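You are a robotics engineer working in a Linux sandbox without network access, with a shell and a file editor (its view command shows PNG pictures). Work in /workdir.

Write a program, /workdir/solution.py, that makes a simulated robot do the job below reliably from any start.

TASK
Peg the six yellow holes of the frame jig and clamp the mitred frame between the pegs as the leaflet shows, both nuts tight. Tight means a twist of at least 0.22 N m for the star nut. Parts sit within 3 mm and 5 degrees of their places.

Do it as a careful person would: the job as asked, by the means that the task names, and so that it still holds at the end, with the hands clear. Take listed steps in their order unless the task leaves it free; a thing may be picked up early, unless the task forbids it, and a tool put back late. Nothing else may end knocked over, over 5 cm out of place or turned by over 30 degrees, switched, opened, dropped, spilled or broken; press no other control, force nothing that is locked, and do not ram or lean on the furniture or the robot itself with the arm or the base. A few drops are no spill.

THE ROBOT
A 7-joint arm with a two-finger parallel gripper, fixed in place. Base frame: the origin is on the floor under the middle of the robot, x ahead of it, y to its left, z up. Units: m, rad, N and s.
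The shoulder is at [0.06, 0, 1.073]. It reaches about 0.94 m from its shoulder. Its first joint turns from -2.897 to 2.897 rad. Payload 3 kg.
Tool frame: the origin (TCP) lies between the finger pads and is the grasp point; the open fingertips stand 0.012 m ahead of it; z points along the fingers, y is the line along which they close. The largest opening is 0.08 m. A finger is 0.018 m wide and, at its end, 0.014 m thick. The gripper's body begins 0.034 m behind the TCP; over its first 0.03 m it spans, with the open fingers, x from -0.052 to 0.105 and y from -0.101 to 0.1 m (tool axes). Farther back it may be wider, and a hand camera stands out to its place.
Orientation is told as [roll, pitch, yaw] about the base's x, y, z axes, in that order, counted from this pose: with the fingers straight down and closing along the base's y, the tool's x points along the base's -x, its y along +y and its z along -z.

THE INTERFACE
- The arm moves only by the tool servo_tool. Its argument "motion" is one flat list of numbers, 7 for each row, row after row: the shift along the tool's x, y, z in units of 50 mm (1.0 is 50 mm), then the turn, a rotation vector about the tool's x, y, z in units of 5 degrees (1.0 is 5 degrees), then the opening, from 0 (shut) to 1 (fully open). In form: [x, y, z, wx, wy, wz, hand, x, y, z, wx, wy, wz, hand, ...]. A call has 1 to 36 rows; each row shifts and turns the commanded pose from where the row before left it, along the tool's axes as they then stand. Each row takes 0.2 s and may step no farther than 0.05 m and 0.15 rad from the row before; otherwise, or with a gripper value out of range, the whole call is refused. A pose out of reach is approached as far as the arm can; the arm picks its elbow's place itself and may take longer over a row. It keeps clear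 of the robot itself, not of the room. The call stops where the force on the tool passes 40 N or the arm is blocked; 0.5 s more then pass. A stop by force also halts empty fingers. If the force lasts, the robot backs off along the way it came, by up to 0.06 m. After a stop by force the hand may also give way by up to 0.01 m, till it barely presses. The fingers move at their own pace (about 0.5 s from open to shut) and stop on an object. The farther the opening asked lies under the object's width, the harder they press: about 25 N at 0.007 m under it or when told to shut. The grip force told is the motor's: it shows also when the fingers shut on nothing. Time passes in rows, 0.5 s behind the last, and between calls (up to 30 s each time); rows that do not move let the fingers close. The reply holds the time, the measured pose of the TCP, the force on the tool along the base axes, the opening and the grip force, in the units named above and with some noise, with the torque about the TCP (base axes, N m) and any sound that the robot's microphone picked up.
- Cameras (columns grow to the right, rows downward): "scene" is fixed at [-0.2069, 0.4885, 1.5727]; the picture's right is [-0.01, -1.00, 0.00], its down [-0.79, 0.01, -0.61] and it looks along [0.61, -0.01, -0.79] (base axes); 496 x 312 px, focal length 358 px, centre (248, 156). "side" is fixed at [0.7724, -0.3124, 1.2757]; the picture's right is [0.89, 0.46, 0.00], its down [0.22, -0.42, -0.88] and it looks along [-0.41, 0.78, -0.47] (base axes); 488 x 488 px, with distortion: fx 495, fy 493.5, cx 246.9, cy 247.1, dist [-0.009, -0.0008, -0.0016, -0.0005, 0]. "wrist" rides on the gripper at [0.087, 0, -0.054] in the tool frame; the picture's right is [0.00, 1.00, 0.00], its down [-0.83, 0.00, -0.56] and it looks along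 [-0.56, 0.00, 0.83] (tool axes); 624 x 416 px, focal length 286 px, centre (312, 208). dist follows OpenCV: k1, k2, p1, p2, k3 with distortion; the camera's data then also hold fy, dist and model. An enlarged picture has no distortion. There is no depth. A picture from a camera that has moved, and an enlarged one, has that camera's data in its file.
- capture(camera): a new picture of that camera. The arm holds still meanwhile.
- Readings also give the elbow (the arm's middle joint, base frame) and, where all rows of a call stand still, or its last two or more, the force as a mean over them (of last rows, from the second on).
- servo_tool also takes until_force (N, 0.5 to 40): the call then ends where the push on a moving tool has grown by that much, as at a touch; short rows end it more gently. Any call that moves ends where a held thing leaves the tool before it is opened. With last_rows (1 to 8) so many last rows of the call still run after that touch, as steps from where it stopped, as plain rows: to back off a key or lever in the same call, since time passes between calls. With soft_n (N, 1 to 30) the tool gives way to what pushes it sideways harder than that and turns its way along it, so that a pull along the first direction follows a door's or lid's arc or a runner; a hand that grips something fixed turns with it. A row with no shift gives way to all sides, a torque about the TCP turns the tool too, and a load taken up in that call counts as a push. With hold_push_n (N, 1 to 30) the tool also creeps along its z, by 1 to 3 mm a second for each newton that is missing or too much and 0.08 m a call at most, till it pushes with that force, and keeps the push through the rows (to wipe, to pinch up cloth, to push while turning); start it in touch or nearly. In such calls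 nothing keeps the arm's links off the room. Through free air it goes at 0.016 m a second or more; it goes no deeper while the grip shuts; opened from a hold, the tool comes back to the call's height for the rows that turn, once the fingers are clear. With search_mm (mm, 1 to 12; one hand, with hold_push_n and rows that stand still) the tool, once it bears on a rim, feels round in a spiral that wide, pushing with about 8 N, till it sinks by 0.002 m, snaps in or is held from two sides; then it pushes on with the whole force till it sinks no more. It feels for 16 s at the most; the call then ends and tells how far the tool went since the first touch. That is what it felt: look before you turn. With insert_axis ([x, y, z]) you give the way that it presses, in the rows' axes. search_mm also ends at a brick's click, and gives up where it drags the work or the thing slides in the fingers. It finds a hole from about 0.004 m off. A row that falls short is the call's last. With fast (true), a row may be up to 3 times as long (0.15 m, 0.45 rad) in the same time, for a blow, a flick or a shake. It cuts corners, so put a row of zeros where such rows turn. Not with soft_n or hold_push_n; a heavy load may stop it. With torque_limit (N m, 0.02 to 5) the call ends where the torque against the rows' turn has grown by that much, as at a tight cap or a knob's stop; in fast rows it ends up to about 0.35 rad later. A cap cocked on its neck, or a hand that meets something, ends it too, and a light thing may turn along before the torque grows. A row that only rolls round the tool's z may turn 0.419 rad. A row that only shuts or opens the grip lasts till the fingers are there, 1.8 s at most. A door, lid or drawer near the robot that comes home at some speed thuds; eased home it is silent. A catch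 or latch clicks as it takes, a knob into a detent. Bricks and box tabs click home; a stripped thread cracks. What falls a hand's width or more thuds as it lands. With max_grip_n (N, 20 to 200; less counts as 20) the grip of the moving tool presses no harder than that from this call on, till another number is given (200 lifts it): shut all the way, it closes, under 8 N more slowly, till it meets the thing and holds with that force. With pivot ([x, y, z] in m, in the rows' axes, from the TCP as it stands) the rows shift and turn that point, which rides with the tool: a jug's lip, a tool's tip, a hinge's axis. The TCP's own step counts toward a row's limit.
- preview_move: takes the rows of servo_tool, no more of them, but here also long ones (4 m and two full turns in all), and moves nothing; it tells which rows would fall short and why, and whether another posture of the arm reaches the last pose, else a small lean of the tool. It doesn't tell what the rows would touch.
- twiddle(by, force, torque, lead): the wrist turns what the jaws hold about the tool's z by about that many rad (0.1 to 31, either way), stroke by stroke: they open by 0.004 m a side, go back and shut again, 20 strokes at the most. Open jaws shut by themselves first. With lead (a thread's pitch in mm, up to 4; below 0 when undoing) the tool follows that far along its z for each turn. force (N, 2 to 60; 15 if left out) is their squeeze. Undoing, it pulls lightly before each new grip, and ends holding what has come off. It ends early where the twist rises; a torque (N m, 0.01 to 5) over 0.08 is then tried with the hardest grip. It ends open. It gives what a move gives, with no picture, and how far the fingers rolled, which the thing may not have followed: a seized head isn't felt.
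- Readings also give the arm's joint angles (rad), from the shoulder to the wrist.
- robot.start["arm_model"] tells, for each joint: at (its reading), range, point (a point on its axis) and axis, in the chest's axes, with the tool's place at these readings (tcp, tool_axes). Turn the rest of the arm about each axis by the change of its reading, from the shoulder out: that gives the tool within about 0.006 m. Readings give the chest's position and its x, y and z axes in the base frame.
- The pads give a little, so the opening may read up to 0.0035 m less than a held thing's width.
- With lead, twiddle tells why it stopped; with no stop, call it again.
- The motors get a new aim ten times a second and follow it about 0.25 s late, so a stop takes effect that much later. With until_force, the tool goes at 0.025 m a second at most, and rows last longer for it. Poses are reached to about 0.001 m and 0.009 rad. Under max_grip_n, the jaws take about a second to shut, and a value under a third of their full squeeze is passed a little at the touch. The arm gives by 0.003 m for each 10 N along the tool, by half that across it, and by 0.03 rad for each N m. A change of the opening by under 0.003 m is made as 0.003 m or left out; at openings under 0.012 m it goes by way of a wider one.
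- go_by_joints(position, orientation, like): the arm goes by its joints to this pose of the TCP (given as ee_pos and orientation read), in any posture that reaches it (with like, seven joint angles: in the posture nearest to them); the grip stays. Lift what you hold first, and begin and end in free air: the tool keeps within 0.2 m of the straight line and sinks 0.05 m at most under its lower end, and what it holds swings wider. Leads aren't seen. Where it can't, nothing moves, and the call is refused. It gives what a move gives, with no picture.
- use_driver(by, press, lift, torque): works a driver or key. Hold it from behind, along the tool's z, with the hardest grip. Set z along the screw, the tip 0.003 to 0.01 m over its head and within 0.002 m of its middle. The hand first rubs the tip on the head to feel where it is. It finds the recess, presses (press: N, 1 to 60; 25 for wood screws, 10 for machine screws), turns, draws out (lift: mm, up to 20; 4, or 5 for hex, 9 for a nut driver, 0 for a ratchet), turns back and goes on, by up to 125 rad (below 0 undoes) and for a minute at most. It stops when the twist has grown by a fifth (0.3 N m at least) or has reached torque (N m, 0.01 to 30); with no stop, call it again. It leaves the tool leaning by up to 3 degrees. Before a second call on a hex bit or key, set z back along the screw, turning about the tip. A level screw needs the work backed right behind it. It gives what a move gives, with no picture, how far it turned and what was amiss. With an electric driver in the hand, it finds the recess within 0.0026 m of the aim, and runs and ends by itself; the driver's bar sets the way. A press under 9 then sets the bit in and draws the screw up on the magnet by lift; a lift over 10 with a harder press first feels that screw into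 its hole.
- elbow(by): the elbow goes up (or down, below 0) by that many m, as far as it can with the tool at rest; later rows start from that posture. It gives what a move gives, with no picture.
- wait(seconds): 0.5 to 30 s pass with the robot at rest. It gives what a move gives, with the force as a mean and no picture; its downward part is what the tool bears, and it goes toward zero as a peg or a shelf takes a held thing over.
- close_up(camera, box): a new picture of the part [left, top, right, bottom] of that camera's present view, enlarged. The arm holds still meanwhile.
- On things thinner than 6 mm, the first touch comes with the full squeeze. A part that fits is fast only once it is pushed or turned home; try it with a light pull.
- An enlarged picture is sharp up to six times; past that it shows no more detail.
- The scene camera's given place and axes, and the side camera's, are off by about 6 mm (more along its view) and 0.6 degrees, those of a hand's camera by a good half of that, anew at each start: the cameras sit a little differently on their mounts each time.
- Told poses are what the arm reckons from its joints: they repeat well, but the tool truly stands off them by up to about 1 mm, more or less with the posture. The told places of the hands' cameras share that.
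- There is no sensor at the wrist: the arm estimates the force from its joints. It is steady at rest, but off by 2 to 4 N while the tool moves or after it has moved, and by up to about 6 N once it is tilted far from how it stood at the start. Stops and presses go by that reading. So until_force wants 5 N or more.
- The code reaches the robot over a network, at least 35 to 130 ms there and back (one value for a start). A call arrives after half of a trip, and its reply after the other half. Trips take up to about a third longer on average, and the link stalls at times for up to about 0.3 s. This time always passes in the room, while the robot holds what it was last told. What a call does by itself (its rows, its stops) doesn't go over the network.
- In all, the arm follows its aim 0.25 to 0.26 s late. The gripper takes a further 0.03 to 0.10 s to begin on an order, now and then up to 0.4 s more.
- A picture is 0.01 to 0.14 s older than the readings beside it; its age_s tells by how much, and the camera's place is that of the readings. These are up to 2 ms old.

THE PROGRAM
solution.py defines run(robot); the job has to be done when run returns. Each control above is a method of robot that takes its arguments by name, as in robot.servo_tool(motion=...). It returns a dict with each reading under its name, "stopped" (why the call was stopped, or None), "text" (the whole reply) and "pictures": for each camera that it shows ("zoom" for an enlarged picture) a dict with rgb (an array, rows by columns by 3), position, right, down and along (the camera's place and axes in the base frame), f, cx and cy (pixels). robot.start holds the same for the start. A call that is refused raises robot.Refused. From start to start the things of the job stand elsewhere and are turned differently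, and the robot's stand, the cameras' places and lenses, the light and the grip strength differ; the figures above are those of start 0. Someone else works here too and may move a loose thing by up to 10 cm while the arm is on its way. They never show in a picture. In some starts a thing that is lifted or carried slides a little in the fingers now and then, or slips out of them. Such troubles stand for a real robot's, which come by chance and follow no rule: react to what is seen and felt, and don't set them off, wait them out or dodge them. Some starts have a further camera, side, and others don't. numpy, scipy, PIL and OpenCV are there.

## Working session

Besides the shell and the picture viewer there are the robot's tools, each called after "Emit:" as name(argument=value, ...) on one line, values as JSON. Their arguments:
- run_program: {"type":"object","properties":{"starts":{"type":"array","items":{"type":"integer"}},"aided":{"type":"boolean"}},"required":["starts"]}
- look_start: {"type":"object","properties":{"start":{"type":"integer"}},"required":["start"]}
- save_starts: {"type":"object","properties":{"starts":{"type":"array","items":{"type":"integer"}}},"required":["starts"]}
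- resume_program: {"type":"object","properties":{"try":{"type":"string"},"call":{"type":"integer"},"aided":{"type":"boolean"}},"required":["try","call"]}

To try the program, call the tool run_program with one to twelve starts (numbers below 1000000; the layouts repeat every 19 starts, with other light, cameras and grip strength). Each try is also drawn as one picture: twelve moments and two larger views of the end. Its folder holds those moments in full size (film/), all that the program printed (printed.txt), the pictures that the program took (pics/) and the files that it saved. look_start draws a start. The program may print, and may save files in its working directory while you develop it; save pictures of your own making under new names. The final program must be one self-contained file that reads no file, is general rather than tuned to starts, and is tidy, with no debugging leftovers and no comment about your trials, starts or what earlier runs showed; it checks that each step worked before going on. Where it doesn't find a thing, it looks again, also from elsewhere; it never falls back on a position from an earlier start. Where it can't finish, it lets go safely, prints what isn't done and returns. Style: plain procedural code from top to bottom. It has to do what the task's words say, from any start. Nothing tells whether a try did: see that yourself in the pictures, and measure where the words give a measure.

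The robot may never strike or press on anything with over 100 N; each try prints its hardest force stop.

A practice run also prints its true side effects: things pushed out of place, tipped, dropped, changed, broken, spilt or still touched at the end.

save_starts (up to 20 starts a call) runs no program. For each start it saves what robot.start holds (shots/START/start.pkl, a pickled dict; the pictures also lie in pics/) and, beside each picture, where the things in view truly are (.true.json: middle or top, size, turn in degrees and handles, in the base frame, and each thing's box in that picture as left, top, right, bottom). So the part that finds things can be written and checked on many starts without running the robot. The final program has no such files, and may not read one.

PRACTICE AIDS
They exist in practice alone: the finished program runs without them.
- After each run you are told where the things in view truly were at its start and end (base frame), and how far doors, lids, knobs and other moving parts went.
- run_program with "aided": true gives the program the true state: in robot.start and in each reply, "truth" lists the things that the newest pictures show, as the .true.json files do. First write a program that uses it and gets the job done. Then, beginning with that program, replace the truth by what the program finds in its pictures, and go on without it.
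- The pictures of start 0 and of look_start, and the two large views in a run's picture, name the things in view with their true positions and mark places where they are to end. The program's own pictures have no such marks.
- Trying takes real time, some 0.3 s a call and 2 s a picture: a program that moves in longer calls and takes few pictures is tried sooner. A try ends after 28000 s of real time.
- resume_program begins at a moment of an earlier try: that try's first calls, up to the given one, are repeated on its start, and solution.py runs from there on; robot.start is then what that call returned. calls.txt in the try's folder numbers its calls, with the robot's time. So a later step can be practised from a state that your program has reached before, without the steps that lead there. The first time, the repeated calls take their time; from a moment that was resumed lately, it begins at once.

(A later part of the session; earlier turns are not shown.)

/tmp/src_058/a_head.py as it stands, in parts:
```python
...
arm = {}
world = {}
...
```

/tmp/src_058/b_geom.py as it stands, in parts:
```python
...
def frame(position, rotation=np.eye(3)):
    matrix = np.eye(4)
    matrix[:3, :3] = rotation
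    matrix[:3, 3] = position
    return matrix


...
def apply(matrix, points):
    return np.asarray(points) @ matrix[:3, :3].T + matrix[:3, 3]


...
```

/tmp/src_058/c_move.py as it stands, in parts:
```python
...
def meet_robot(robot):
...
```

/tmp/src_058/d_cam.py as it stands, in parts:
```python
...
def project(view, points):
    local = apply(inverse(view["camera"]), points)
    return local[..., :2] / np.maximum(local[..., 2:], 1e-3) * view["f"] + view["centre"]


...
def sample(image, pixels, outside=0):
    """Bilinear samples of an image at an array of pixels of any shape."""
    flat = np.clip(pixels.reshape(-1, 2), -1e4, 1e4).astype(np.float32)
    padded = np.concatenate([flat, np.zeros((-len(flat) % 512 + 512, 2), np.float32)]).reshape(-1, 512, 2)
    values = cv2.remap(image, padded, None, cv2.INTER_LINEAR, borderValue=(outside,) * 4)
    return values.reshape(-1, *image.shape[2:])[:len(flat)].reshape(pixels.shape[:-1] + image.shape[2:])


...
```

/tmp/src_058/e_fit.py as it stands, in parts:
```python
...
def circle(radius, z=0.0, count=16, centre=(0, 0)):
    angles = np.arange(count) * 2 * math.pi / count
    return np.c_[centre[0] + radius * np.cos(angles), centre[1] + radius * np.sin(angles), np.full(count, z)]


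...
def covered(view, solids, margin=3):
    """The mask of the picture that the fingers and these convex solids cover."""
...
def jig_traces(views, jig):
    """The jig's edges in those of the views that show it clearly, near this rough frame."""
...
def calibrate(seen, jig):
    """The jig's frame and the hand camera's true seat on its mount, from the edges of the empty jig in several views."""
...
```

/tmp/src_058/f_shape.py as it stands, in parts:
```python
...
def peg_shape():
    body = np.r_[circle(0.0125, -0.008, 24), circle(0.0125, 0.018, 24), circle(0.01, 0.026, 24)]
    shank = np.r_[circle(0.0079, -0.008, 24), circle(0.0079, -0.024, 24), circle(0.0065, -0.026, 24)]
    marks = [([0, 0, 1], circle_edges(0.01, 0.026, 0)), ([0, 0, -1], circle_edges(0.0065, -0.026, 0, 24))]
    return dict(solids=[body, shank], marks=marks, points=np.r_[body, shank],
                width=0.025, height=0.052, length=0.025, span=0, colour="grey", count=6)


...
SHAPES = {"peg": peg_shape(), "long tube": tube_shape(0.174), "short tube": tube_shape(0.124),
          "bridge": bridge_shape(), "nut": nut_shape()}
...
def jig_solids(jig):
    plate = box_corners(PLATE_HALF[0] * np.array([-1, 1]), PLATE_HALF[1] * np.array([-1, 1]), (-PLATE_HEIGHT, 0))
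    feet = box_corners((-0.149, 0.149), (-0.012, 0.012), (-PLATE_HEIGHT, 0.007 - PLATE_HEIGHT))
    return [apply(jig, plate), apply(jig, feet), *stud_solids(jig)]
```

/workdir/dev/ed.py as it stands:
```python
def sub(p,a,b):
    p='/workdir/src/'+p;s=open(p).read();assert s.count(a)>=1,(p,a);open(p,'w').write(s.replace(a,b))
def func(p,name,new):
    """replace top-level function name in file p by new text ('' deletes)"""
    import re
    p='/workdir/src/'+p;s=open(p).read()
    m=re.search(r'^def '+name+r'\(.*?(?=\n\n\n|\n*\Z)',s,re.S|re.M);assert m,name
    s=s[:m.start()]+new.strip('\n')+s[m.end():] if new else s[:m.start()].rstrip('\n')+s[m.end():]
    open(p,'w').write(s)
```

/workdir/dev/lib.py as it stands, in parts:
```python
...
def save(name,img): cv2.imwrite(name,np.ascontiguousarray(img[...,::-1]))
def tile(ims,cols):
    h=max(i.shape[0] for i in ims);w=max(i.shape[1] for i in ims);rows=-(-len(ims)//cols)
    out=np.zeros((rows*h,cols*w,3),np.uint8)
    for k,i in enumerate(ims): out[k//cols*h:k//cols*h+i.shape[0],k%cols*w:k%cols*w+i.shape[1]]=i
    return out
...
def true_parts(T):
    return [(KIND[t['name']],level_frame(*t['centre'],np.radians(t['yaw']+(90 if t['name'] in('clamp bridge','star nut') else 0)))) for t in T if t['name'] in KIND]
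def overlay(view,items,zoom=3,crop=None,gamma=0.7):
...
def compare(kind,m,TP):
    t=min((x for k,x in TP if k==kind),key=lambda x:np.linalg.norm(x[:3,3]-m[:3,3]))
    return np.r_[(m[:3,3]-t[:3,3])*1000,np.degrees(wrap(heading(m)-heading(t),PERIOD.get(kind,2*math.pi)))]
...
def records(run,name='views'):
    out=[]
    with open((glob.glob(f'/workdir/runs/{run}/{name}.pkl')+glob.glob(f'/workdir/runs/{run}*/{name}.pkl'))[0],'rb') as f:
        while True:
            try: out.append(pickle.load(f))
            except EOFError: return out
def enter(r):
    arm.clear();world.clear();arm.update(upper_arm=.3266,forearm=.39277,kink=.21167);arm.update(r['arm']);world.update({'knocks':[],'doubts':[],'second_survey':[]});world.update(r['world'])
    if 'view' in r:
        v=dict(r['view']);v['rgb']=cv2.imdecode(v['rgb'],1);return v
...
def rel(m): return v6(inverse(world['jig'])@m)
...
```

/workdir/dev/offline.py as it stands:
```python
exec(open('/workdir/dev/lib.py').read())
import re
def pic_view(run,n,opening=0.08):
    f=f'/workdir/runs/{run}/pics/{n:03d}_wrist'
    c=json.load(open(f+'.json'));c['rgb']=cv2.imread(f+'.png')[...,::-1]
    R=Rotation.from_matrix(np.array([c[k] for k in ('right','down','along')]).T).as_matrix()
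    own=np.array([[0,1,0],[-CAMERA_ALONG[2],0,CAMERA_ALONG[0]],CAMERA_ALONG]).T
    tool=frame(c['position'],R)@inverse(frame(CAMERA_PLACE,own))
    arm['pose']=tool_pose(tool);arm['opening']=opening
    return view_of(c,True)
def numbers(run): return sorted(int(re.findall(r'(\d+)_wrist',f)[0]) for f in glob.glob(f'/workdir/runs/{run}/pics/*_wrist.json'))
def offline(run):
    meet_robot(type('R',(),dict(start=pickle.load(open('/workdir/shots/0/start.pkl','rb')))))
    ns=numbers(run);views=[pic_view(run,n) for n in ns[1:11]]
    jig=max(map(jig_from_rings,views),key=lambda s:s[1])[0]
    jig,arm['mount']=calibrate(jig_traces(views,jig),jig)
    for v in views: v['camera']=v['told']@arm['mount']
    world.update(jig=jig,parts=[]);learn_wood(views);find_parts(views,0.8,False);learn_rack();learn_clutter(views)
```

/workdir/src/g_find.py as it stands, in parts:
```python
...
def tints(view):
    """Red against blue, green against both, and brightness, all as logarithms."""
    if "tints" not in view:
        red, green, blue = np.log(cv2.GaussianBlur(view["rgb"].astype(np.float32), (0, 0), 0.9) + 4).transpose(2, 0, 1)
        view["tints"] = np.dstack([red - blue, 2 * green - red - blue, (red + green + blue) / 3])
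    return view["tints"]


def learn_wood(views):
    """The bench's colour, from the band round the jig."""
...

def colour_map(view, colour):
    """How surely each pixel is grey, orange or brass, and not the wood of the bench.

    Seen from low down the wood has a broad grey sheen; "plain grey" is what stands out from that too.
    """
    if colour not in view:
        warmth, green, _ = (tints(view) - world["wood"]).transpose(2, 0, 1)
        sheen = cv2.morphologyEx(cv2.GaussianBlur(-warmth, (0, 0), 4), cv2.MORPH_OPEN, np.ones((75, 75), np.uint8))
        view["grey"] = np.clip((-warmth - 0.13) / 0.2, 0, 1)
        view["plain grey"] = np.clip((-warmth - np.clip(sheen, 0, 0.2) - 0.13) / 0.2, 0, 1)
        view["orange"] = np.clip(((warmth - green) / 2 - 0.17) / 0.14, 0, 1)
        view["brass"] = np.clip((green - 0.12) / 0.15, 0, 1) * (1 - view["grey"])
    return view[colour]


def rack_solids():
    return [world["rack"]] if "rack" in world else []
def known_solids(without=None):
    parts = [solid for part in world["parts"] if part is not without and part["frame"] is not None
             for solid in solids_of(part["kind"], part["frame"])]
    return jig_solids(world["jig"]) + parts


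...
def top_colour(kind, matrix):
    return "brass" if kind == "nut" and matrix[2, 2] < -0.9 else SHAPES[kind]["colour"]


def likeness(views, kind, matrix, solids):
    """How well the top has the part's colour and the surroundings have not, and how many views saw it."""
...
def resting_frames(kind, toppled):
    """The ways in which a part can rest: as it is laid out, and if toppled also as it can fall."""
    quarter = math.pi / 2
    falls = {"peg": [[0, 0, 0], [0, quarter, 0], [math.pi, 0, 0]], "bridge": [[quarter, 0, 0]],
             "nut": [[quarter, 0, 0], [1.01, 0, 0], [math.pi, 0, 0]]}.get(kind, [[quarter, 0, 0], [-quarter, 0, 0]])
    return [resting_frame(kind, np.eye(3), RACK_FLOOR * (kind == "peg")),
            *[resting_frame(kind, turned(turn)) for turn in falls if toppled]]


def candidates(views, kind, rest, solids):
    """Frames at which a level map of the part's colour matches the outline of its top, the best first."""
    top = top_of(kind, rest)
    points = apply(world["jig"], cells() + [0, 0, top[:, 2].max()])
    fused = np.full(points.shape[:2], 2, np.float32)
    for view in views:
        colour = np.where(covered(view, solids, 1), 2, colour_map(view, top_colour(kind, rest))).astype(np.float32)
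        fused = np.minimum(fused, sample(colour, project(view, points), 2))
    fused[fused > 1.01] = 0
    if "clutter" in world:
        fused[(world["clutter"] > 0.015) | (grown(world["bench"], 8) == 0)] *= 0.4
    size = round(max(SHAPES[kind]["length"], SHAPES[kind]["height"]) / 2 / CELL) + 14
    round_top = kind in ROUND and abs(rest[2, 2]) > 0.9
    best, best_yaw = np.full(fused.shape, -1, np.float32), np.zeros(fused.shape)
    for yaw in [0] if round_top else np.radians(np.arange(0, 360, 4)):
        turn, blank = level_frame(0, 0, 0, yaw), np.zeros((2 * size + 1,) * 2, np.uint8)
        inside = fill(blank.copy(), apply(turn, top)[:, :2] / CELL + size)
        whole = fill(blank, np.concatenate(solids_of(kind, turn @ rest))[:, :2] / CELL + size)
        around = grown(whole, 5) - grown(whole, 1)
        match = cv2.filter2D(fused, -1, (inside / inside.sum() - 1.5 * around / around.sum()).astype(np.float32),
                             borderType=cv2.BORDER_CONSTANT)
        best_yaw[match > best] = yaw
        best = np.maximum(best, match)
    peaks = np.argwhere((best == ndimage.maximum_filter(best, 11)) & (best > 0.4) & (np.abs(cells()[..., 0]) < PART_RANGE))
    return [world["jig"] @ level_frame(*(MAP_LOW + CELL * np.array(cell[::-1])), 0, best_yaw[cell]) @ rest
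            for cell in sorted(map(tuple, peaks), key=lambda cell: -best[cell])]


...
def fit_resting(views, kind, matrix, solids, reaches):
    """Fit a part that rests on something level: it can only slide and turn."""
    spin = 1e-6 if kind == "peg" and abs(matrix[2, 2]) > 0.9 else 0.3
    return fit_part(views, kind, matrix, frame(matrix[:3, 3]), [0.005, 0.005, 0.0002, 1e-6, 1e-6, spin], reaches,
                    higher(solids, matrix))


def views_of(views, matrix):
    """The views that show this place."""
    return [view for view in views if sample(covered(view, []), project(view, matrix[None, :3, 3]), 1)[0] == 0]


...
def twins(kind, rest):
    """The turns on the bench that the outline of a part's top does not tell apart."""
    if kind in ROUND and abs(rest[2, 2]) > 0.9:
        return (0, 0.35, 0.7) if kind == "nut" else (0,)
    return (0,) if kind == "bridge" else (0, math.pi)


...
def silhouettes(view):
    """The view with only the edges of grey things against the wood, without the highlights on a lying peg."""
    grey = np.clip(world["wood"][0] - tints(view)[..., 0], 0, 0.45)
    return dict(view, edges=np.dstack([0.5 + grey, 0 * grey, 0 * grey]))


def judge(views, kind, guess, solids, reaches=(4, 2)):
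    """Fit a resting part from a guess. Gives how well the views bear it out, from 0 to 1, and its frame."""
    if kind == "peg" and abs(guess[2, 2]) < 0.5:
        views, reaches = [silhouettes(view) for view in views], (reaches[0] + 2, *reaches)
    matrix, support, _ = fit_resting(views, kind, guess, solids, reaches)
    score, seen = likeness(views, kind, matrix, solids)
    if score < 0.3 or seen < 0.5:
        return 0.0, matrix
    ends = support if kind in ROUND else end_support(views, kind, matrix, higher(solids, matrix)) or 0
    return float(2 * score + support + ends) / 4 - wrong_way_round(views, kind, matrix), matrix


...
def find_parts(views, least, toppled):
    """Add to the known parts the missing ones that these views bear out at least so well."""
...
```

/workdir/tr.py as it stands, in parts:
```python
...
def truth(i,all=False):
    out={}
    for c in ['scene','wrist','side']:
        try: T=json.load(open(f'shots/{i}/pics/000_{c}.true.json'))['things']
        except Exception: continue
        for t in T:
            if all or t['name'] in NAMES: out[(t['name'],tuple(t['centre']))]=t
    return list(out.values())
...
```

View /tmp/a.png

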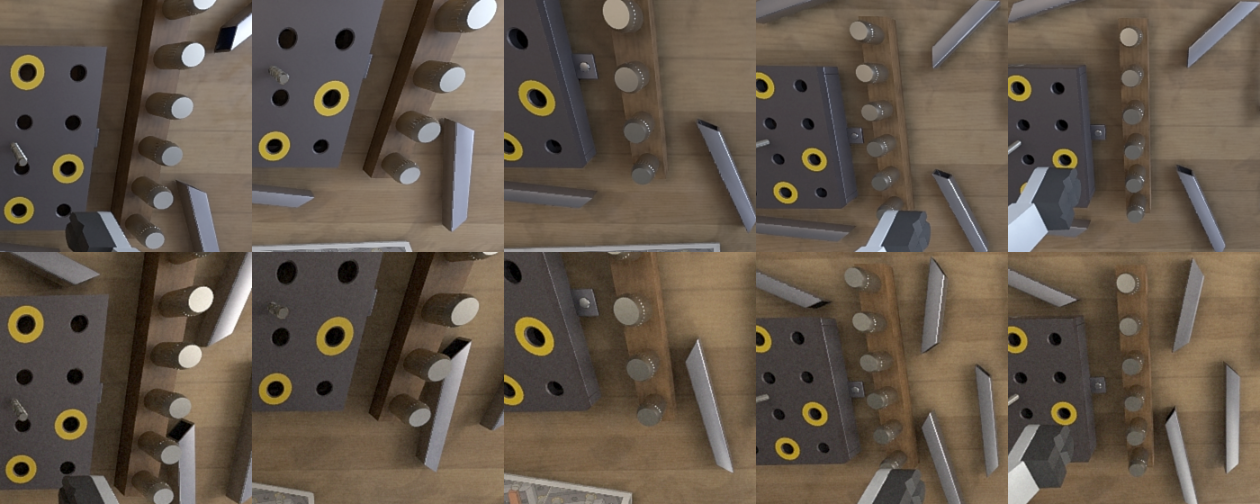

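```bash
cd /workdir && cat > /tmp/t24.py <<'EOF'
exec(open('/workdir/dev/offline.py').read())
import os
seen={};out={}
for d in sorted(glob.glob('/workdir/runs/0[45]*_start*'))+sorted(glob.glob('/workdir/runs/03*_start*')):
    run=os.path.basename(d);s=run.split('start')[1]
    if s in seen or len(numbers(run))<12: continue
    try:
        meet_robot(type('R',(),dict(start=pickle.load(open('/workdir/shots/0/start.pkl','rb')))))
        views=[pic_view(run,n) for n in numbers(run)[1:11]]
        jig=max(map(jig_from_rings,views),key=lambda s:s[1])[0]
        jig,arm['mount']=calibrate(jig_traces(views,jig),jig)
    except Exception as e: continue
    seen[s]=run
    for v in views: v['camera']=v['told']@arm['mount']
    world.update(jig=jig,parts=[]);learn_wood(views)
    rows=[]
    for y in (-.14,-.092,-.044,.004,.052,.1):
        g=jig@frame([-0.195,y,-0.008])
        for v in views_of(views,g):
            P=apply(g,circle(0.005,0.026,8))
            if sample(covered(v,jig_solids(jig)),project(v,P),1).any(): continue
            rows.append(np.median(sample(tints(v),project(v,P))-world['wood'],0))
    out[run]=dict(jig=jig,mount=arm['mount'],wood=world['wood'],rows=np.array(rows))
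pickle.dump(out,open('/tmp/pegtops.pkl','wb'))
print(len(out))
for run,o in sorted(out.items(),key=lambda e:-np.percentile(e[1]['rows'][:,0],90))[:12]:
    r=o['rows'];w=r[np.argsort(-r[:,0])[:6]]
    print(run,o['wood'].round(2),'median',np.median(r[:,0]).round(2),'worst (warmth,bright)',[(round(float(a),2),round(float(c),2)) for a,b,c in w])
print('wood warmth pct',np.percentile([o['wood'][0] for o in out.values()],[0,10,50,90,100]).round(2))
EOF
time python /tmp/t24.py
```

```text
75
059_start87 [0.44 0.04 4.26] median -0.43 worst (warmth,bright) [(-0.19, 0.67), (-0.19, 0.5), (-0.21, 0.62), (-0.21, 0.5), (-0.22, 0.24), (-0.22, 0.28)]
056_start72 [0.49 0.03 4.38] median -0.42 worst (warmth,bright) [(-0.21, 0.56), (-0.22, 0.77), (-0.24, 0.32), (-0.24, 0.26), (-0.24, 0.66), (-0.25, 0.7)]
049_start311 [0.48 0.04 4.14] median -0.43 worst (warmth,bright) [(-0.21, 0.58), (-0.23, 0.79), (-0.24, 0.33), (-0.24, 0.66), (-0.25, 0.57), (-0.28, 0.52)]
049_start356 [0.55 0.05 4.26] median -0.48 worst (warmth,bright) [(-0.22, 0.55), (-0.24, 0.61), (-0.25, 0.61), (-0.25, 0.33), (-0.25, 0.27), (-0.31, 0.47)]
036_start46 [0.52 0.06 4.35] median -0.36 worst (warmth,bright) [(-0.24, 0.4), (-0.24, 0.47), (-0.24, 0.64), (-0.26, 0.58), (-0.26, 0.1), (-0.27, 0.27)]
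036_start38 [0.57 0.09 4.38] median -0.44 worst (warmth,bright) [(-0.25, 0.59), (-0.26, 0.55), (-0.27, 0.81), (-0.28, 0.87), (-0.28, 0.97), (-0.28, 0.26)]
058_start1008 [0.37 0.05 4.37] median -0.4 worst (warmth,bright) [(-0.26, 0.49), (-0.27, 0.7), (-0.27, 0.74), (-0.28, 0.84), (-0.29, 0.62), (-0.3, 0.64)]
057_start84 [0.52 0.1  4.3 ] median -0.44 worst (warmth,bright) [(-0.26, 0.44), (-0.27, 0.76), (-0.28, 0.57), (-0.28, 1.01), (-0.29, 0.84), (-0.29, 0.8)]
050_start51 [0.62 0.08 4.25] median -0.42 worst (warmth,bright) [(-0.27, 0.58), (-0.28, 0.62), (-0.29, 0.39), (-0.3, 0.44), (-0.3, 0.72), (-0.3, 0.6)]
049_start339 [0.47 0.1  4.23] median -0.44 worst (warmth,bright) [(-0.29, 0.57), (-0.3, 0.65), (-0.3, 0.34), (-0.3, 0.72), (-0.33, 0.48), (-0.34, 0.47)]
036_start44 [0.57 0.06 4.21] median -0.37 worst (warmth,bright) [(-0.3, 0.7), (-0.31, 0.42), (-0.31, 0.69), (-0.31, 0.55), (-0.33, 0.64), (-0.33, 0.9)]
050_start56 [0.45 0.1  4.33] median -0.42 worst (warmth,bright) [(-0.29, 0.71), (-0.3, 0.36), (-0.3, 0.42), (-0.31, 0.47), (-0.32, 0.1), (-0.32, 0.3)]
wood warmth pct [0.31 0.44 0.53 0.62 1.22]
real	0m51.558s
user	0m49.327s
sys	0m1.835s
```

```bash
cd /workdir && cat > /tmp/e3.py <<'EOF'
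exec(open('dev/ed.py').read())
func('g_find.py','colour_map','''def colour_map(view, colour):
    """How surely each pixel is grey, steel, orange or brass, and not the wood of the bench.

    Seen from low down the wood has a broad grey sheen; "plain grey" is what stands out from that too.
    Steel may mirror a warm light, and is then the brighter for it.
    """
    if colour not in view:
        warmth, green, brightness = (tints(view) - world["wood"]).transpose(2, 0, 1)
        sheen = cv2.morphologyEx(cv2.GaussianBlur(-warmth, (0, 0), 4), cv2.MORPH_OPEN, np.ones((75, 75), np.uint8))
        view["grey"] = np.clip((-warmth - 0.13) / 0.2, 0, 1)
        view["plain grey"] = np.clip((-warmth - np.clip(sheen, 0, 0.2) - 0.13) / 0.2, 0, 1)
        view["steel"] = view["grey"] * np.clip(1 + 7 * brightness, 1, 4) if colour == "steel" else None
        view["orange"] = np.clip(((warmth - green) / 2 - 0.17) / 0.14, 0, 1)
        view["brass"] = np.clip((green - 0.12) / 0.15, 0, 1) * (1 - view["grey"])
    return view[colour]
'''.replace('''view["grey"] * np.clip(1 + 7 * brightness, 1, 4) if colour == "steel" else None''','''np.clip((np.clip(0.4 * brightness, 0, 0.15) - warmth - 0.13) / 0.2, 0, 1)'''))
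sub('f_shape.py','span=0, colour="grey", count=6','span=0, colour="steel", count=6')
sub('g_find.py','[1.01, 0, 0]','[quarter / 2, 0, 0]')
EOF
python /tmp/e3.py; cat > dev/reg.py <<'EOF'
exec(open('/workdir/dev/offline.py').read())
from multiprocessing import Pool
cv2.setNumThreads(1)
O=pickle.load(open('/tmp/pegtops.pkl','rb'))
_s=sightings
def one(run):
    global sightings
    meet_robot(type('R',(),dict(start=pickle.load(open('/workdir/shots/0/start.pkl','rb')))))
    arm['mount']=O[run]['mount'];views=[pic_view(run,n) for n in numbers(run)[1:11]]
    world.update(jig=O[run]['jig'],parts=[]);learn_wood(views);log=[]
    def sightings(*a):
        r=_s(*a);log.extend(r);return r
    find_parts(views,0.8,False)
    TP=true_parts(truth(int(run.split('start')[1])%19));res={}
    for k in SHAPES:
        ok=lambda p:np.linalg.norm(compare(k,p['frame'],TP)[:2])<5
        good=sorted([m for m,p in log if p['kind']==k and ok(p)])[::-1][:SHAPES[k]['count']];bad=[m for m,p in log if p['kind']==k and not ok(p)]
        res[k]=(min(good) if len(good)==SHAPES[k]['count'] else 0,max(bad,default=0))
    return run,res
with Pool(2) as p: R=p.map(one,list(O),1)
for k in SHAPES:
    print(k,'lowest true',[(r[4:],round(float(x[k][0]),2)) for r,x in sorted(R,key=lambda e:e[1][k][0])[:4]],'| highest false',[(r[4:],round(float(x[k][1]),2)) for r,x in sorted(R,key=lambda e:-e[1][k][1])[:3]])
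EOF
time OMP_NUM_THREADS=1 python dev/reg.py
```

```text
peg lowest true [('start1004', 0.69), ('start284', 0.79), ('start71', 0.8), ('start63', 0.81)] | highest false [('start77', 0.58), ('start73', 0.56), ('start1006', 0.56)]
long tube lowest true [('start1004', 0.86), ('start1005', 0.87), ('start36', 0.89), ('start302', 0.89)] | highest false [('start221', 0.0), ('start246', 0.0), ('start284', 0.0)]
short tube lowest true [('start64', 0.82), ('start71', 0.82), ('start44', 0.82), ('start60', 0.84)] | highest false [('start1006', 0.71), ('start60', 0.7), ('start246', 0.67)]
bridge lowest true [('start56', 0.0), ('start85', 0.64), ('start1005', 0.88), ('start221', 0.89)] | highest false [('start221', 0.0), ('start246', 0.0), ('start284', 0.0)]
nut lowest true [('start37', 0.0), ('start65', 0.88), ('start71', 0.88), ('start302', 0.88)] | highest false [('start1003', 0.49), ('start74', 0.47), ('start58', 0.47)]
real	2m16.133s
user	4m22.460s
sys	0m3.950s
```

```bash
cd /workdir && cat > /tmp/t25.py <<'EOF'
exec(open('/workdir/dev/offline.py').read())
O=pickle.load(open('/tmp/pegtops.pkl','rb'));rows=[]
for key,k in (('start56','bridge'),('start85','bridge'),('start37','nut'),('start1004','peg')):
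    run=[r for r in O if r.endswith(key)][0]
    meet_robot(type('R',(),dict(start=pickle.load(open('/workdir/shots/0/start.pkl','rb')))))
    arm['mount']=O[run]['mount'];views=[pic_view(run,n) for n in numbers(run)[1:11]]
    world.update(jig=O[run]['jig'],parts=[]);learn_wood(views);find_parts(views,0.8,False)
    for kk,m in true_parts(truth(int(key[5:])%19)):
        if kk==k and not any(np.linalg.norm((p['frame']-m)[:2,3])<0.006 for p in world['parts']):
            near=views_of(views,m);S=known_solids();mer,M=judge(near,k,m,S)
            print(run,k,rel(m),round(float(mer),2),[np.round(likeness([v],k,M,S),2).tolist() for v in near],round(fit_resting(near,k,m,S,(4,2))[1],2))
            ims=[cv2.resize(overlay(v,[(k,M)],2,(*project(v,m[:3,3]),70 if k=='bridge' else 40),0.8),(150,150)) for v in near[:8]]
            rows.append(tile(ims+[ims[0]*0]*(8-len(ims)),8))
save('/tmp/a.png',np.vstack(rows))
EOF
python /tmp/t25.py; grep -h SURVEY runs/*start56/log.txt runs/*start37/log.txt | cut -c1-140
```

```text
050_start56 bridge [ -20.8 -133.2  -32.8    0.     0.   159. ] 0.92 [[1.0, 1.0], [0.94, 1.0], [0.15, 1.0], [1.0, 1.0], [1.0, 1.0], [1.0, 1.0], [0.84, 1.0]] 0.84
059_start85 bridge [  94.1 -162.5  -31.9    0.     0.   160.1] 0.94 [[1.0, 1.0], [1.0, 1.0], [0.87, 1.0], [1.0, 1.0], [1.0, 1.0], [1.0, 1.0]] 0.84
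049_start37 nut [ 215.    47.2  -28.8   -0.    -0.  -107. ] 0.88 [[0.84, 1.0], [0.79, 1.0], [0.88, 1.0], [0.8, 1.0], [0.86, 1.0], [0.62, 1.0], [0.83, 1.0]] 0.95
049_start37 nut [ 301.    65.2  -28.8   -0.    -0.  -172. ] 0.86 [[0.81, 1.0], [0.71, 1.0], [0.75, 1.0], [0.78, 1.0], [0.84, 1.0], [0.55, 1.0]] 0.97
058_start1004 peg [-194.3  100.1   -8.2    0.     0.     0. ] 0.88 [[1.0, 1.0], [0.97, 0.87], [0.98, 0.82], [1.0, 1.0], [0.91, 0.65]] 0.77
[60 t80] SURVEY (645.2 40.2 780.8 0 0 -90) mount (-0.3 3 -1.9 0.2 0.5 0.2) missing [] 9.4s
[60 t82] SURVEY (644.9 41 779.8 0 0 -90) mount (2.5 -0.8 -6 -0.3 0.3 0.1) missing ['nut'] 12.4s
[60 t83] SURVEY (644.9 41.1 779.6 0 0 -90) mount (2.5 -1.4 -5.8 -0.3 0.4 0) missing ['nut'] 9.3s
```

View /tmp/a.png

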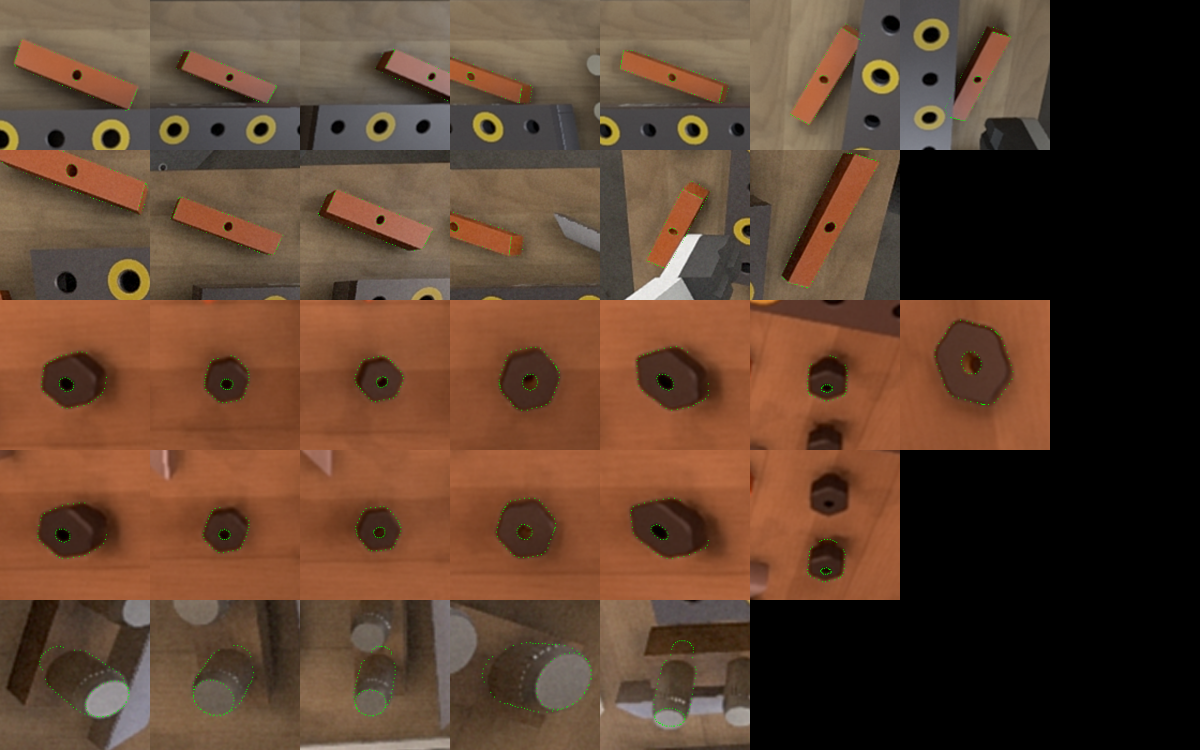

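```bash
cd /workdir && cat > /tmp/e4.py <<'EOF'
exec(open('dev/ed.py').read())
sub('g_find.py','''    """Frames at which a level map of the part's colour matches the outline of its top, the best first."""
''','''    """Frames at which a level map of the part's colour matches the outline of its top, the best first.

    The map holds the least that any view shows of the colour; of four views or more, one may be dazzled.
    """
''')
sub('g_find.py','''    fused = np.full(points.shape[:2], 2, np.float32)
    for view in views:
        colour = np.where(covered(view, solids, 1), 2, colour_map(view, top_colour(kind, rest))).astype(np.float32)
        fused = np.minimum(fused, sample(colour, project(view, points), 2))
    fused[fused > 1.01] = 0
''','''    layers = [np.full(points.shape[:2], 2, np.float32)] * 4
    for view in views:
        colour = np.where(covered(view, solids, 1), 2, colour_map(view, top_colour(kind, rest))).astype(np.float32)
        layers.append(sample(colour, project(view, points), 2))
    least, second, _, fourth, *_ = np.sort(layers, 0)
    fused = np.where(fourth < 1.01, second, least * (least < 1.01))
''')
EOF
python /tmp/e4.py; time OMP_NUM_THREADS=1 python dev/reg.py
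```

```text
peg lowest true [('start71', 0.5), ('start78', 0.57), ('start90', 0.59), ('start75', 0.63)] | highest false [('start77', 0.58), ('start73', 0.56), ('start1006', 0.56)]
long tube lowest true [('start1005', 0.87), ('start90', 0.88), ('start78', 0.88), ('start1004', 0.88)] | highest false [('start311', 0.68), ('start221', 0.0), ('start246', 0.0)]
short tube lowest true [('start64', 0.82), ('start71', 0.82), ('start44', 0.82), ('start60', 0.83)] | highest false [('start1006', 0.71), ('start60', 0.7), ('start246', 0.67)]
bridge lowest true [('start1005', 0.88), ('start221', 0.89), ('start1000', 0.9), ('start78', 0.9)] | highest false [('start221', 0.0), ('start246', 0.0), ('start284', 0.0)]
nut lowest true [('start37', 0.86), ('start65', 0.88), ('start71', 0.88), ('start63', 0.88)] | highest false [('start37', 0.46), ('start221', 0.0), ('start246', 0.0)]
real	2m23.424s
user	4m37.320s
sys	0m3.322s
```

```bash
cd /workdir && cat > /tmp/t26.py <<'EOF'
exec(open('/workdir/dev/offline.py').read())
O=pickle.load(open('/tmp/pegtops.pkl','rb'))
for key in ('start71','start78','start90','start75','start1004'):
    run=[r for r in O if r.endswith(key)][0]
    meet_robot(type('R',(),dict(start=pickle.load(open('/workdir/shots/0/start.pkl','rb')))))
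    arm['mount']=O[run]['mount'];views=[pic_view(run,n) for n in numbers(run)[1:11]]
    world.update(jig=O[run]['jig'],parts=[]);learn_wood(views);S=known_solids()
    C=candidates(views,'peg',resting_frames('peg',False)[0],S)
    for y in (-.14,-.092,-.044,.004,.052,.1):
        t=world['jig']@frame([-0.195,y,-0.008]);g=min(C,key=lambda c:np.linalg.norm((c-t)[:3,3]));near=views_of(views,g)
        r=[judge(near,'peg',g,S,x) for x in ((4,2),(6,3,2),(8,4,2))]
        if r[0][0]<0.82: print(key,y,'guess',(rel(g)-rel(t))[:2].round(1),[(round(m,2),(rel(M)-rel(t))[:2].round(1).tolist()) for m,M in r],'true',round(judge(near,'peg',t,S)[0],2))
EOF
python /tmp/t26.py
```

```text
start71 0.1 guess [-3. -4.] [(0.5, [-2.1, -3.5]), (0.79, [0.3, 0.1]), (0.79, [0.5, 0.0])] true 0.79
start78 0.1 guess [-3. -4.] [(0.57, [-2.1, -2.9]), (0.86, [0.2, 0.0]), (0.87, [0.2, 0.0])] true 0.87
start90 0.1 guess [-3. -4.] [(0.59, [-1.9, -2.3]), (0.81, [0.4, -0.2]), (0.82, [0.4, -0.2])] true 0.82
start75 0.1 guess [-3. -4.] [(0.63, [-1.7, -2.0]), (0.84, [0.1, 0.1]), (0.84, [0.1, 0.1])] true 0.84
start1004 0.1 guess [-1. -2.] [(0.8, [0.4, 0.1]), (0.8, [0.5, 0.1]), (0.81, [0.5, 0.1])] true 0.8
```

```bash
cd /workdir && cat > /tmp/e5.py <<'EOF'
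exec(open('dev/ed.py').read())
sub('g_find.py','solids, reaches=(4, 2)):','solids, reaches=(6, 3, 2)):')
sub('g_find.py','''        views, reaches = [silhouettes(view) for view in views], (reaches[0] + 2, *reaches)
''','''        views = [silhouettes(view) for view in views]
''')
EOF
python /tmp/e5.py; OMP_NUM_THREADS=1 python dev/reg.py; cat > /tmp/t27.py <<'EOF'
exec(open('/workdir/dev/lib.py').read())
rows=[]
for s in (85,86,88,90):
    run=f'059_start{s}';RR=records(run);L=open(f'runs/{run}/log.txt').read().split('\n')
    for l in L:
        if 'FOUND nut' in l and l.endswith('tilt 45'):
            n=int(l[1:].split()[0]);R=[r for r in RR if r['n']<=n][-3:];views=[enter(r) for r in R]
            t=min((t for t in R[-1]['truth'] if 'nut' in t['name']),key=lambda t:abs(t['tilt']-45));res=[]
            world['parts']=[p for p in world['parts'] if p['kind']!='nut' or np.linalg.norm(p['frame'][:3,3]-t['centre'])>0.02]
            for k,rest in enumerate(resting_frames('nut',True)):
                res+=[(m,k,p['frame']) for m,p in sightings(views,'nut',rest,known_solids(),[]) if np.linalg.norm(p['frame'][:3,3]-t['centre'])<0.02]
            res.sort(key=lambda e:-e[0]);print(run,n,[(round(float(m),2),k) for m,k,M in res],((res[0][2][:3,3]-t['centre'])*1000).round(1))
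            rows.append(np.vstack([overlay(v,[('nut',res[0][2])],3,(*project(v,t['centre']),28)) for v in views[:2]]))
save('/tmp/a.png',np.hstack(rows))
EOF
python /tmp/t27.py
```

```text
peg lowest true [('start71', 0.79), ('start284', 0.8), ('start1004', 0.8), ('start44', 0.81)] | highest false [('start77', 0.57), ('start1002', 0.56), ('start73', 0.56)]
long tube lowest true [('start1005', 0.87), ('start36', 0.88), ('start302', 0.88), ('start1004', 0.89)] | highest false [('start311', 0.69), ('start221', 0.0), ('start246', 0.0)]
short tube lowest true [('start71', 0.82), ('start44', 0.82), ('start64', 0.83), ('start60', 0.83)] | highest false [('start1006', 0.71), ('start60', 0.7), ('start246', 0.68)]
bridge lowest true [('start1005', 0.88), ('start221', 0.89), ('start1000', 0.9), ('start78', 0.9)] | highest false [('start221', 0.0), ('start246', 0.0), ('start284', 0.0)]
nut lowest true [('start37', 0.87), ('start65', 0.88), ('start63', 0.88), ('start71', 0.88)] | highest false [('start37', 0.46), ('start221', 0.0), ('start246', 0.0)]
059_start85 388 [(1.0, 2), (0.69, 0), (0.66, 1)] [ 0.4 -1.8  0.8]
059_start86 174 [(0.51, 0)] [-7.   2.7 -3.2]
059_start86 271 [(0.51, 0)] [-7.8  3.2 -3.2]
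059_start86 309 [(0.51, 0)] [-7.1  3.2 -3.2]
059_start88 283 [(0.73, 0), (0.73, 0), (0.67, 2), (0.62, 1)] [-1.2  1.5 -1.4]
059_start90 59 [(0.66, 0), (0.47, 1), (0.0, 2)] [-2.8  0.1 -2.7]
059_start90 327 [(0.96, 2), (0.66, 0), (0.66, 0), (0.63, 1)] [0.3 0.9 0.8]
```

View /tmp/a.png

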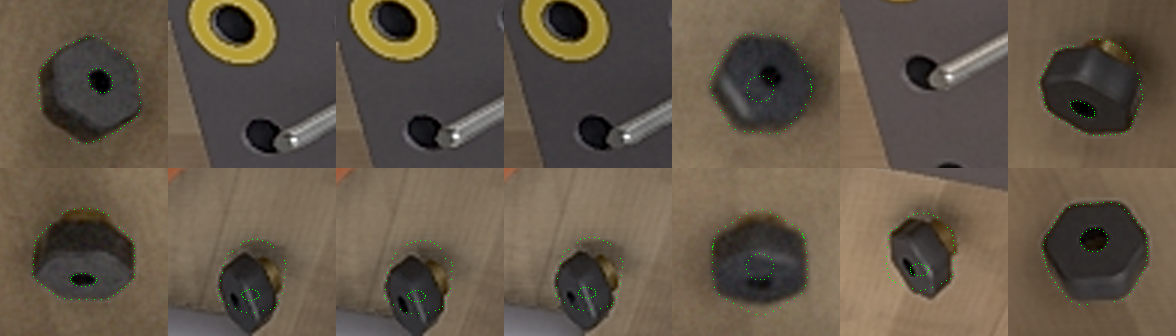

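```bash
cd /workdir && cat > /tmp/e6.py <<'EOF'
exec(open('dev/ed.py').read())
func('g_find.py','twins','''def twins(kind, rest):
    """The turns on the bench that the outline of a part's top does not tell apart."""
    on_end = abs(rest[2, 2]) > 0.9
    if kind == "nut":
        return (0, 0.35, 0.7) if on_end else np.arange(8) * math.pi / 4
    return (0,) if kind == "bridge" or kind == "peg" and on_end else (0, math.pi)
''')
EOF
python /tmp/e6.py; cat > /tmp/t27.py <<'EOF'
exec(open('/workdir/dev/lib.py').read())
import collections
tally=collections.Counter()
for s in (85,86,88,89,90):
    run=f'059_start{s}';RR=records(run);L=open(f'runs/{run}/log.txt').read().split('\n');done=set()
    for l in L:
        if 'FOUND nut' in l:
            n=int(l[1:].split()[0]);R=[r for r in RR if r['n']<=n];R=R[-10:] if 'survey_again' in R[-1]['tag'] else R[-3:]
            if n in done: continue
            done.add(n);views=[enter(r) for r in R];world['second_survey']=[]
            p=apply(world['jig'],np.array([float(x) for x in l.split('(')[1].split()[:3]])/1000)
            T=[t for r in R for t in r['truth'] or [] if 'nut' in t['name'] and np.linalg.norm(t['centre']-p)<0.02]
            if not T: continue
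            t=T[-1];res=[];t0=time.time()
            world['parts']=[q for q in world['parts'] if q['kind']!='nut' or q['frame'] is not None and np.linalg.norm(q['frame'][:3,3]-t['centre'])>0.02]
            for k,rest in enumerate(resting_frames('nut',True)):
                res+=[(m,k,q['frame']) for m,q in sightings(views,'nut',rest,known_solids(),[]) if np.linalg.norm(q['frame'][:3,3]-t['centre'])<0.02]
            res.sort(key=lambda e:-e[0]);ok=bool(res) and (0,90,45,180)[res[0][1]]==t['tilt'] and res[0][0]>0.85
            tally[t['tilt'],ok]+=1
            if not ok or t['tilt']==45: print(run,n,len(views),t['tilt'],[(round(float(m),2),k) for m,k,M in res[:4]],res and ((res[0][2][:3,3]-t['centre'])*1000).round(1),round(time.time()-t0,1))
print(tally)
EOF
python /tmp/t27.py
```

```text
059_start85 388 3 45 [(1.0, 2), (0.69, 0), (0.66, 1)] [ 0.4 -1.8  0.8] 4.2
059_start86 174 10 45 [(0.85, 2), (0.71, 0), (0.63, 1)] [-1.7 -1.   0.4] 5.3
059_start86 271 10 45 [(0.96, 2), (0.71, 0), (0.62, 1)] [-1.2 -1.   0.3] 5.8
059_start86 309 10 45 [(0.88, 2), (0.72, 0), (0.63, 1)] [-1.6 -0.7  0.4] 5.4
059_start88 283 3 45 [(0.73, 0), (0.73, 0), (0.73, 2), (0.62, 1)] [-1.2  1.5 -1.4] 4.0
059_start89 109 3 90 [(0.66, 2)] [-5.1 -3.8 -2.4] 3.7
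059_start90 59 10 45 [(0.92, 2), (0.69, 0), (0.58, 1)] [-0.6  1.   0.7] 4.8
059_start90 327 3 45 [(0.96, 2), (0.66, 0), (0.66, 0), (0.63, 1)] [0.3 0.9 0.8] 3.3
Counter({(90, True): 26, (0, True): 24, (180, True): 17, (45, True): 6, (45, False): 1, (90, False): 1})
```

```bash
cd /workdir && for d in runs/049* runs/05*; do n=$(grep -c "did not get through" $d/printed.txt); [ $n -gt 0 ] && echo "$d $n $(tail -1 $d/printed.txt | cut -c1-40)"; done; grep -E "DROPPED|FOUND nut|PICK|PUT|TROUBLE|CONFIRM" runs/059_start89/log.txt | cut -c1-150 | tail -14 | head -9; n=$(grep -n "PUT nut" runs/059_start89/log.txt | tail -2 | head -1 | cut -d: -f1); sed -n "$n,+9p" runs/059_start89/log.txt | cut -c1-190
```

```text
runs/059_start87 22 Not done: 0 of 2 nuts are seen in place;
[341 t580] CONFIRM nut 3 False (0 0 0 0 0 0) 0.0 [0.  1.7]
[341 t580] TROUBLE the nut is not where it was
[347 t589] CONFIRM bridge 1 True (-0.1 0.3 0 0 0 0) 1.0 [1. 1.]
[449 t804] PICK nut (280.8 23.3 -28.7 0 0 38.1) grip (0 0 5 0 0 60) 0.04700985648593498
[451 t811] CONFIRM nut 1 True (-0.3 -0.5 0 0 0 -1.7) 0.96 [0.97 1.  ]
[457 t822] DROPPED (0 175 13.7 169.2 -35.5 31.2)
[457 t822] TROUBLE dropped
[464 t834] CONFIRM peg 1 True (0 0 0 0 0 0) 0.96 [1. 1.]
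[464 t834] CONFIRM bridge 1 True (-0.4 3.7 0 0 0 -4.6) 0.79 [0.73 1.  ]
[321 t547] PUT nut (150 -175 -24.5 0 127.3 127.3)
[322 t547]     servo 16  [0.4196, 0.1787, 0.8044] [-0.002, -0.004, -0.521] F [0.1, 0.0, 1.3] T [0.12, 0.1, 0.05] o 0.0227 J [0.69, 0.21, -0.19, 2.7, 0.15, 0.24, 0.87]  
[323 t551] HOLD nut (1.9 1.5 0.8 0 0 -0.1) fits 51 0.61 0.64 jig (0 0 0 0 0 0) part (148.2 -174.1 26.7 -0.5 127.3 127.1) true [-1.5  0.5  1.1] tilt 92
[324 t551]     servo 1  [0.4197, 0.1767, 0.7929] [-0.002, -0.004, -0.521] F [-1.8, -0.4, 0.1] T [0.17, -0.1, 0.17] o 0.0227 J [0.67, 0.25, -0.17, 2.7, 0.18, 0.2, 0.85]  
[325 t553]     servo 10 {'until_force': 8} [0.4199, 0.177, 0.755] [0.002, 0.004, -0.522] F [-1.6, 0.1, 1.1] T [0.25, -0.27, 0.19] o 0.0227 J [0.59, 0.38, -0.07, 2.66, 0.3, 0.11, 0.75] {'stop
[326 t556]     servo 1  [0.4199, 0.177, 0.7549] [0.002, 0.004, -0.522] F [-1.4, 0.3, 0.6] T [0.24, -0.27, 0.19] o 0.0337 J [0.59, 0.38, -0.07, 2.66, 0.3, 0.11, 0.75]  
[327 t557]     servo 3  [0.4198, 0.177, 0.8054] [0.004, 0.004, -0.52] F [-1.7, 0.6, -0.4] T [0.33, -0.15, -0.09] o 0.0337 J [0.7, 0.2, -0.2, 2.7, 0.19, 0.24, 0.83]  
[327 t558] LOOK AGAIN
[328 t558]     servo 10  [0.4001, 0.1786, 0.9612] [0.002, 0.349, 0.482] F [-0.4, -0.7, -0.2] T [0.18, 0.11, 0.19] o 0.0799 J [0.64, -0.13, -0.16, 2.48, -0.02, 1.14, 0.02]  
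[330 t561]     servo 8  [0.4088, 0.1736, 0.961] [0.002, 0.349, 1.386] F [-1.8, 1.3, 0.3] T [0.13, 0.09, 0.23] o 0.0799 J [0.68, -0.18, -0.12, 2.55, -0.32, 1.04, -0.62]  
```

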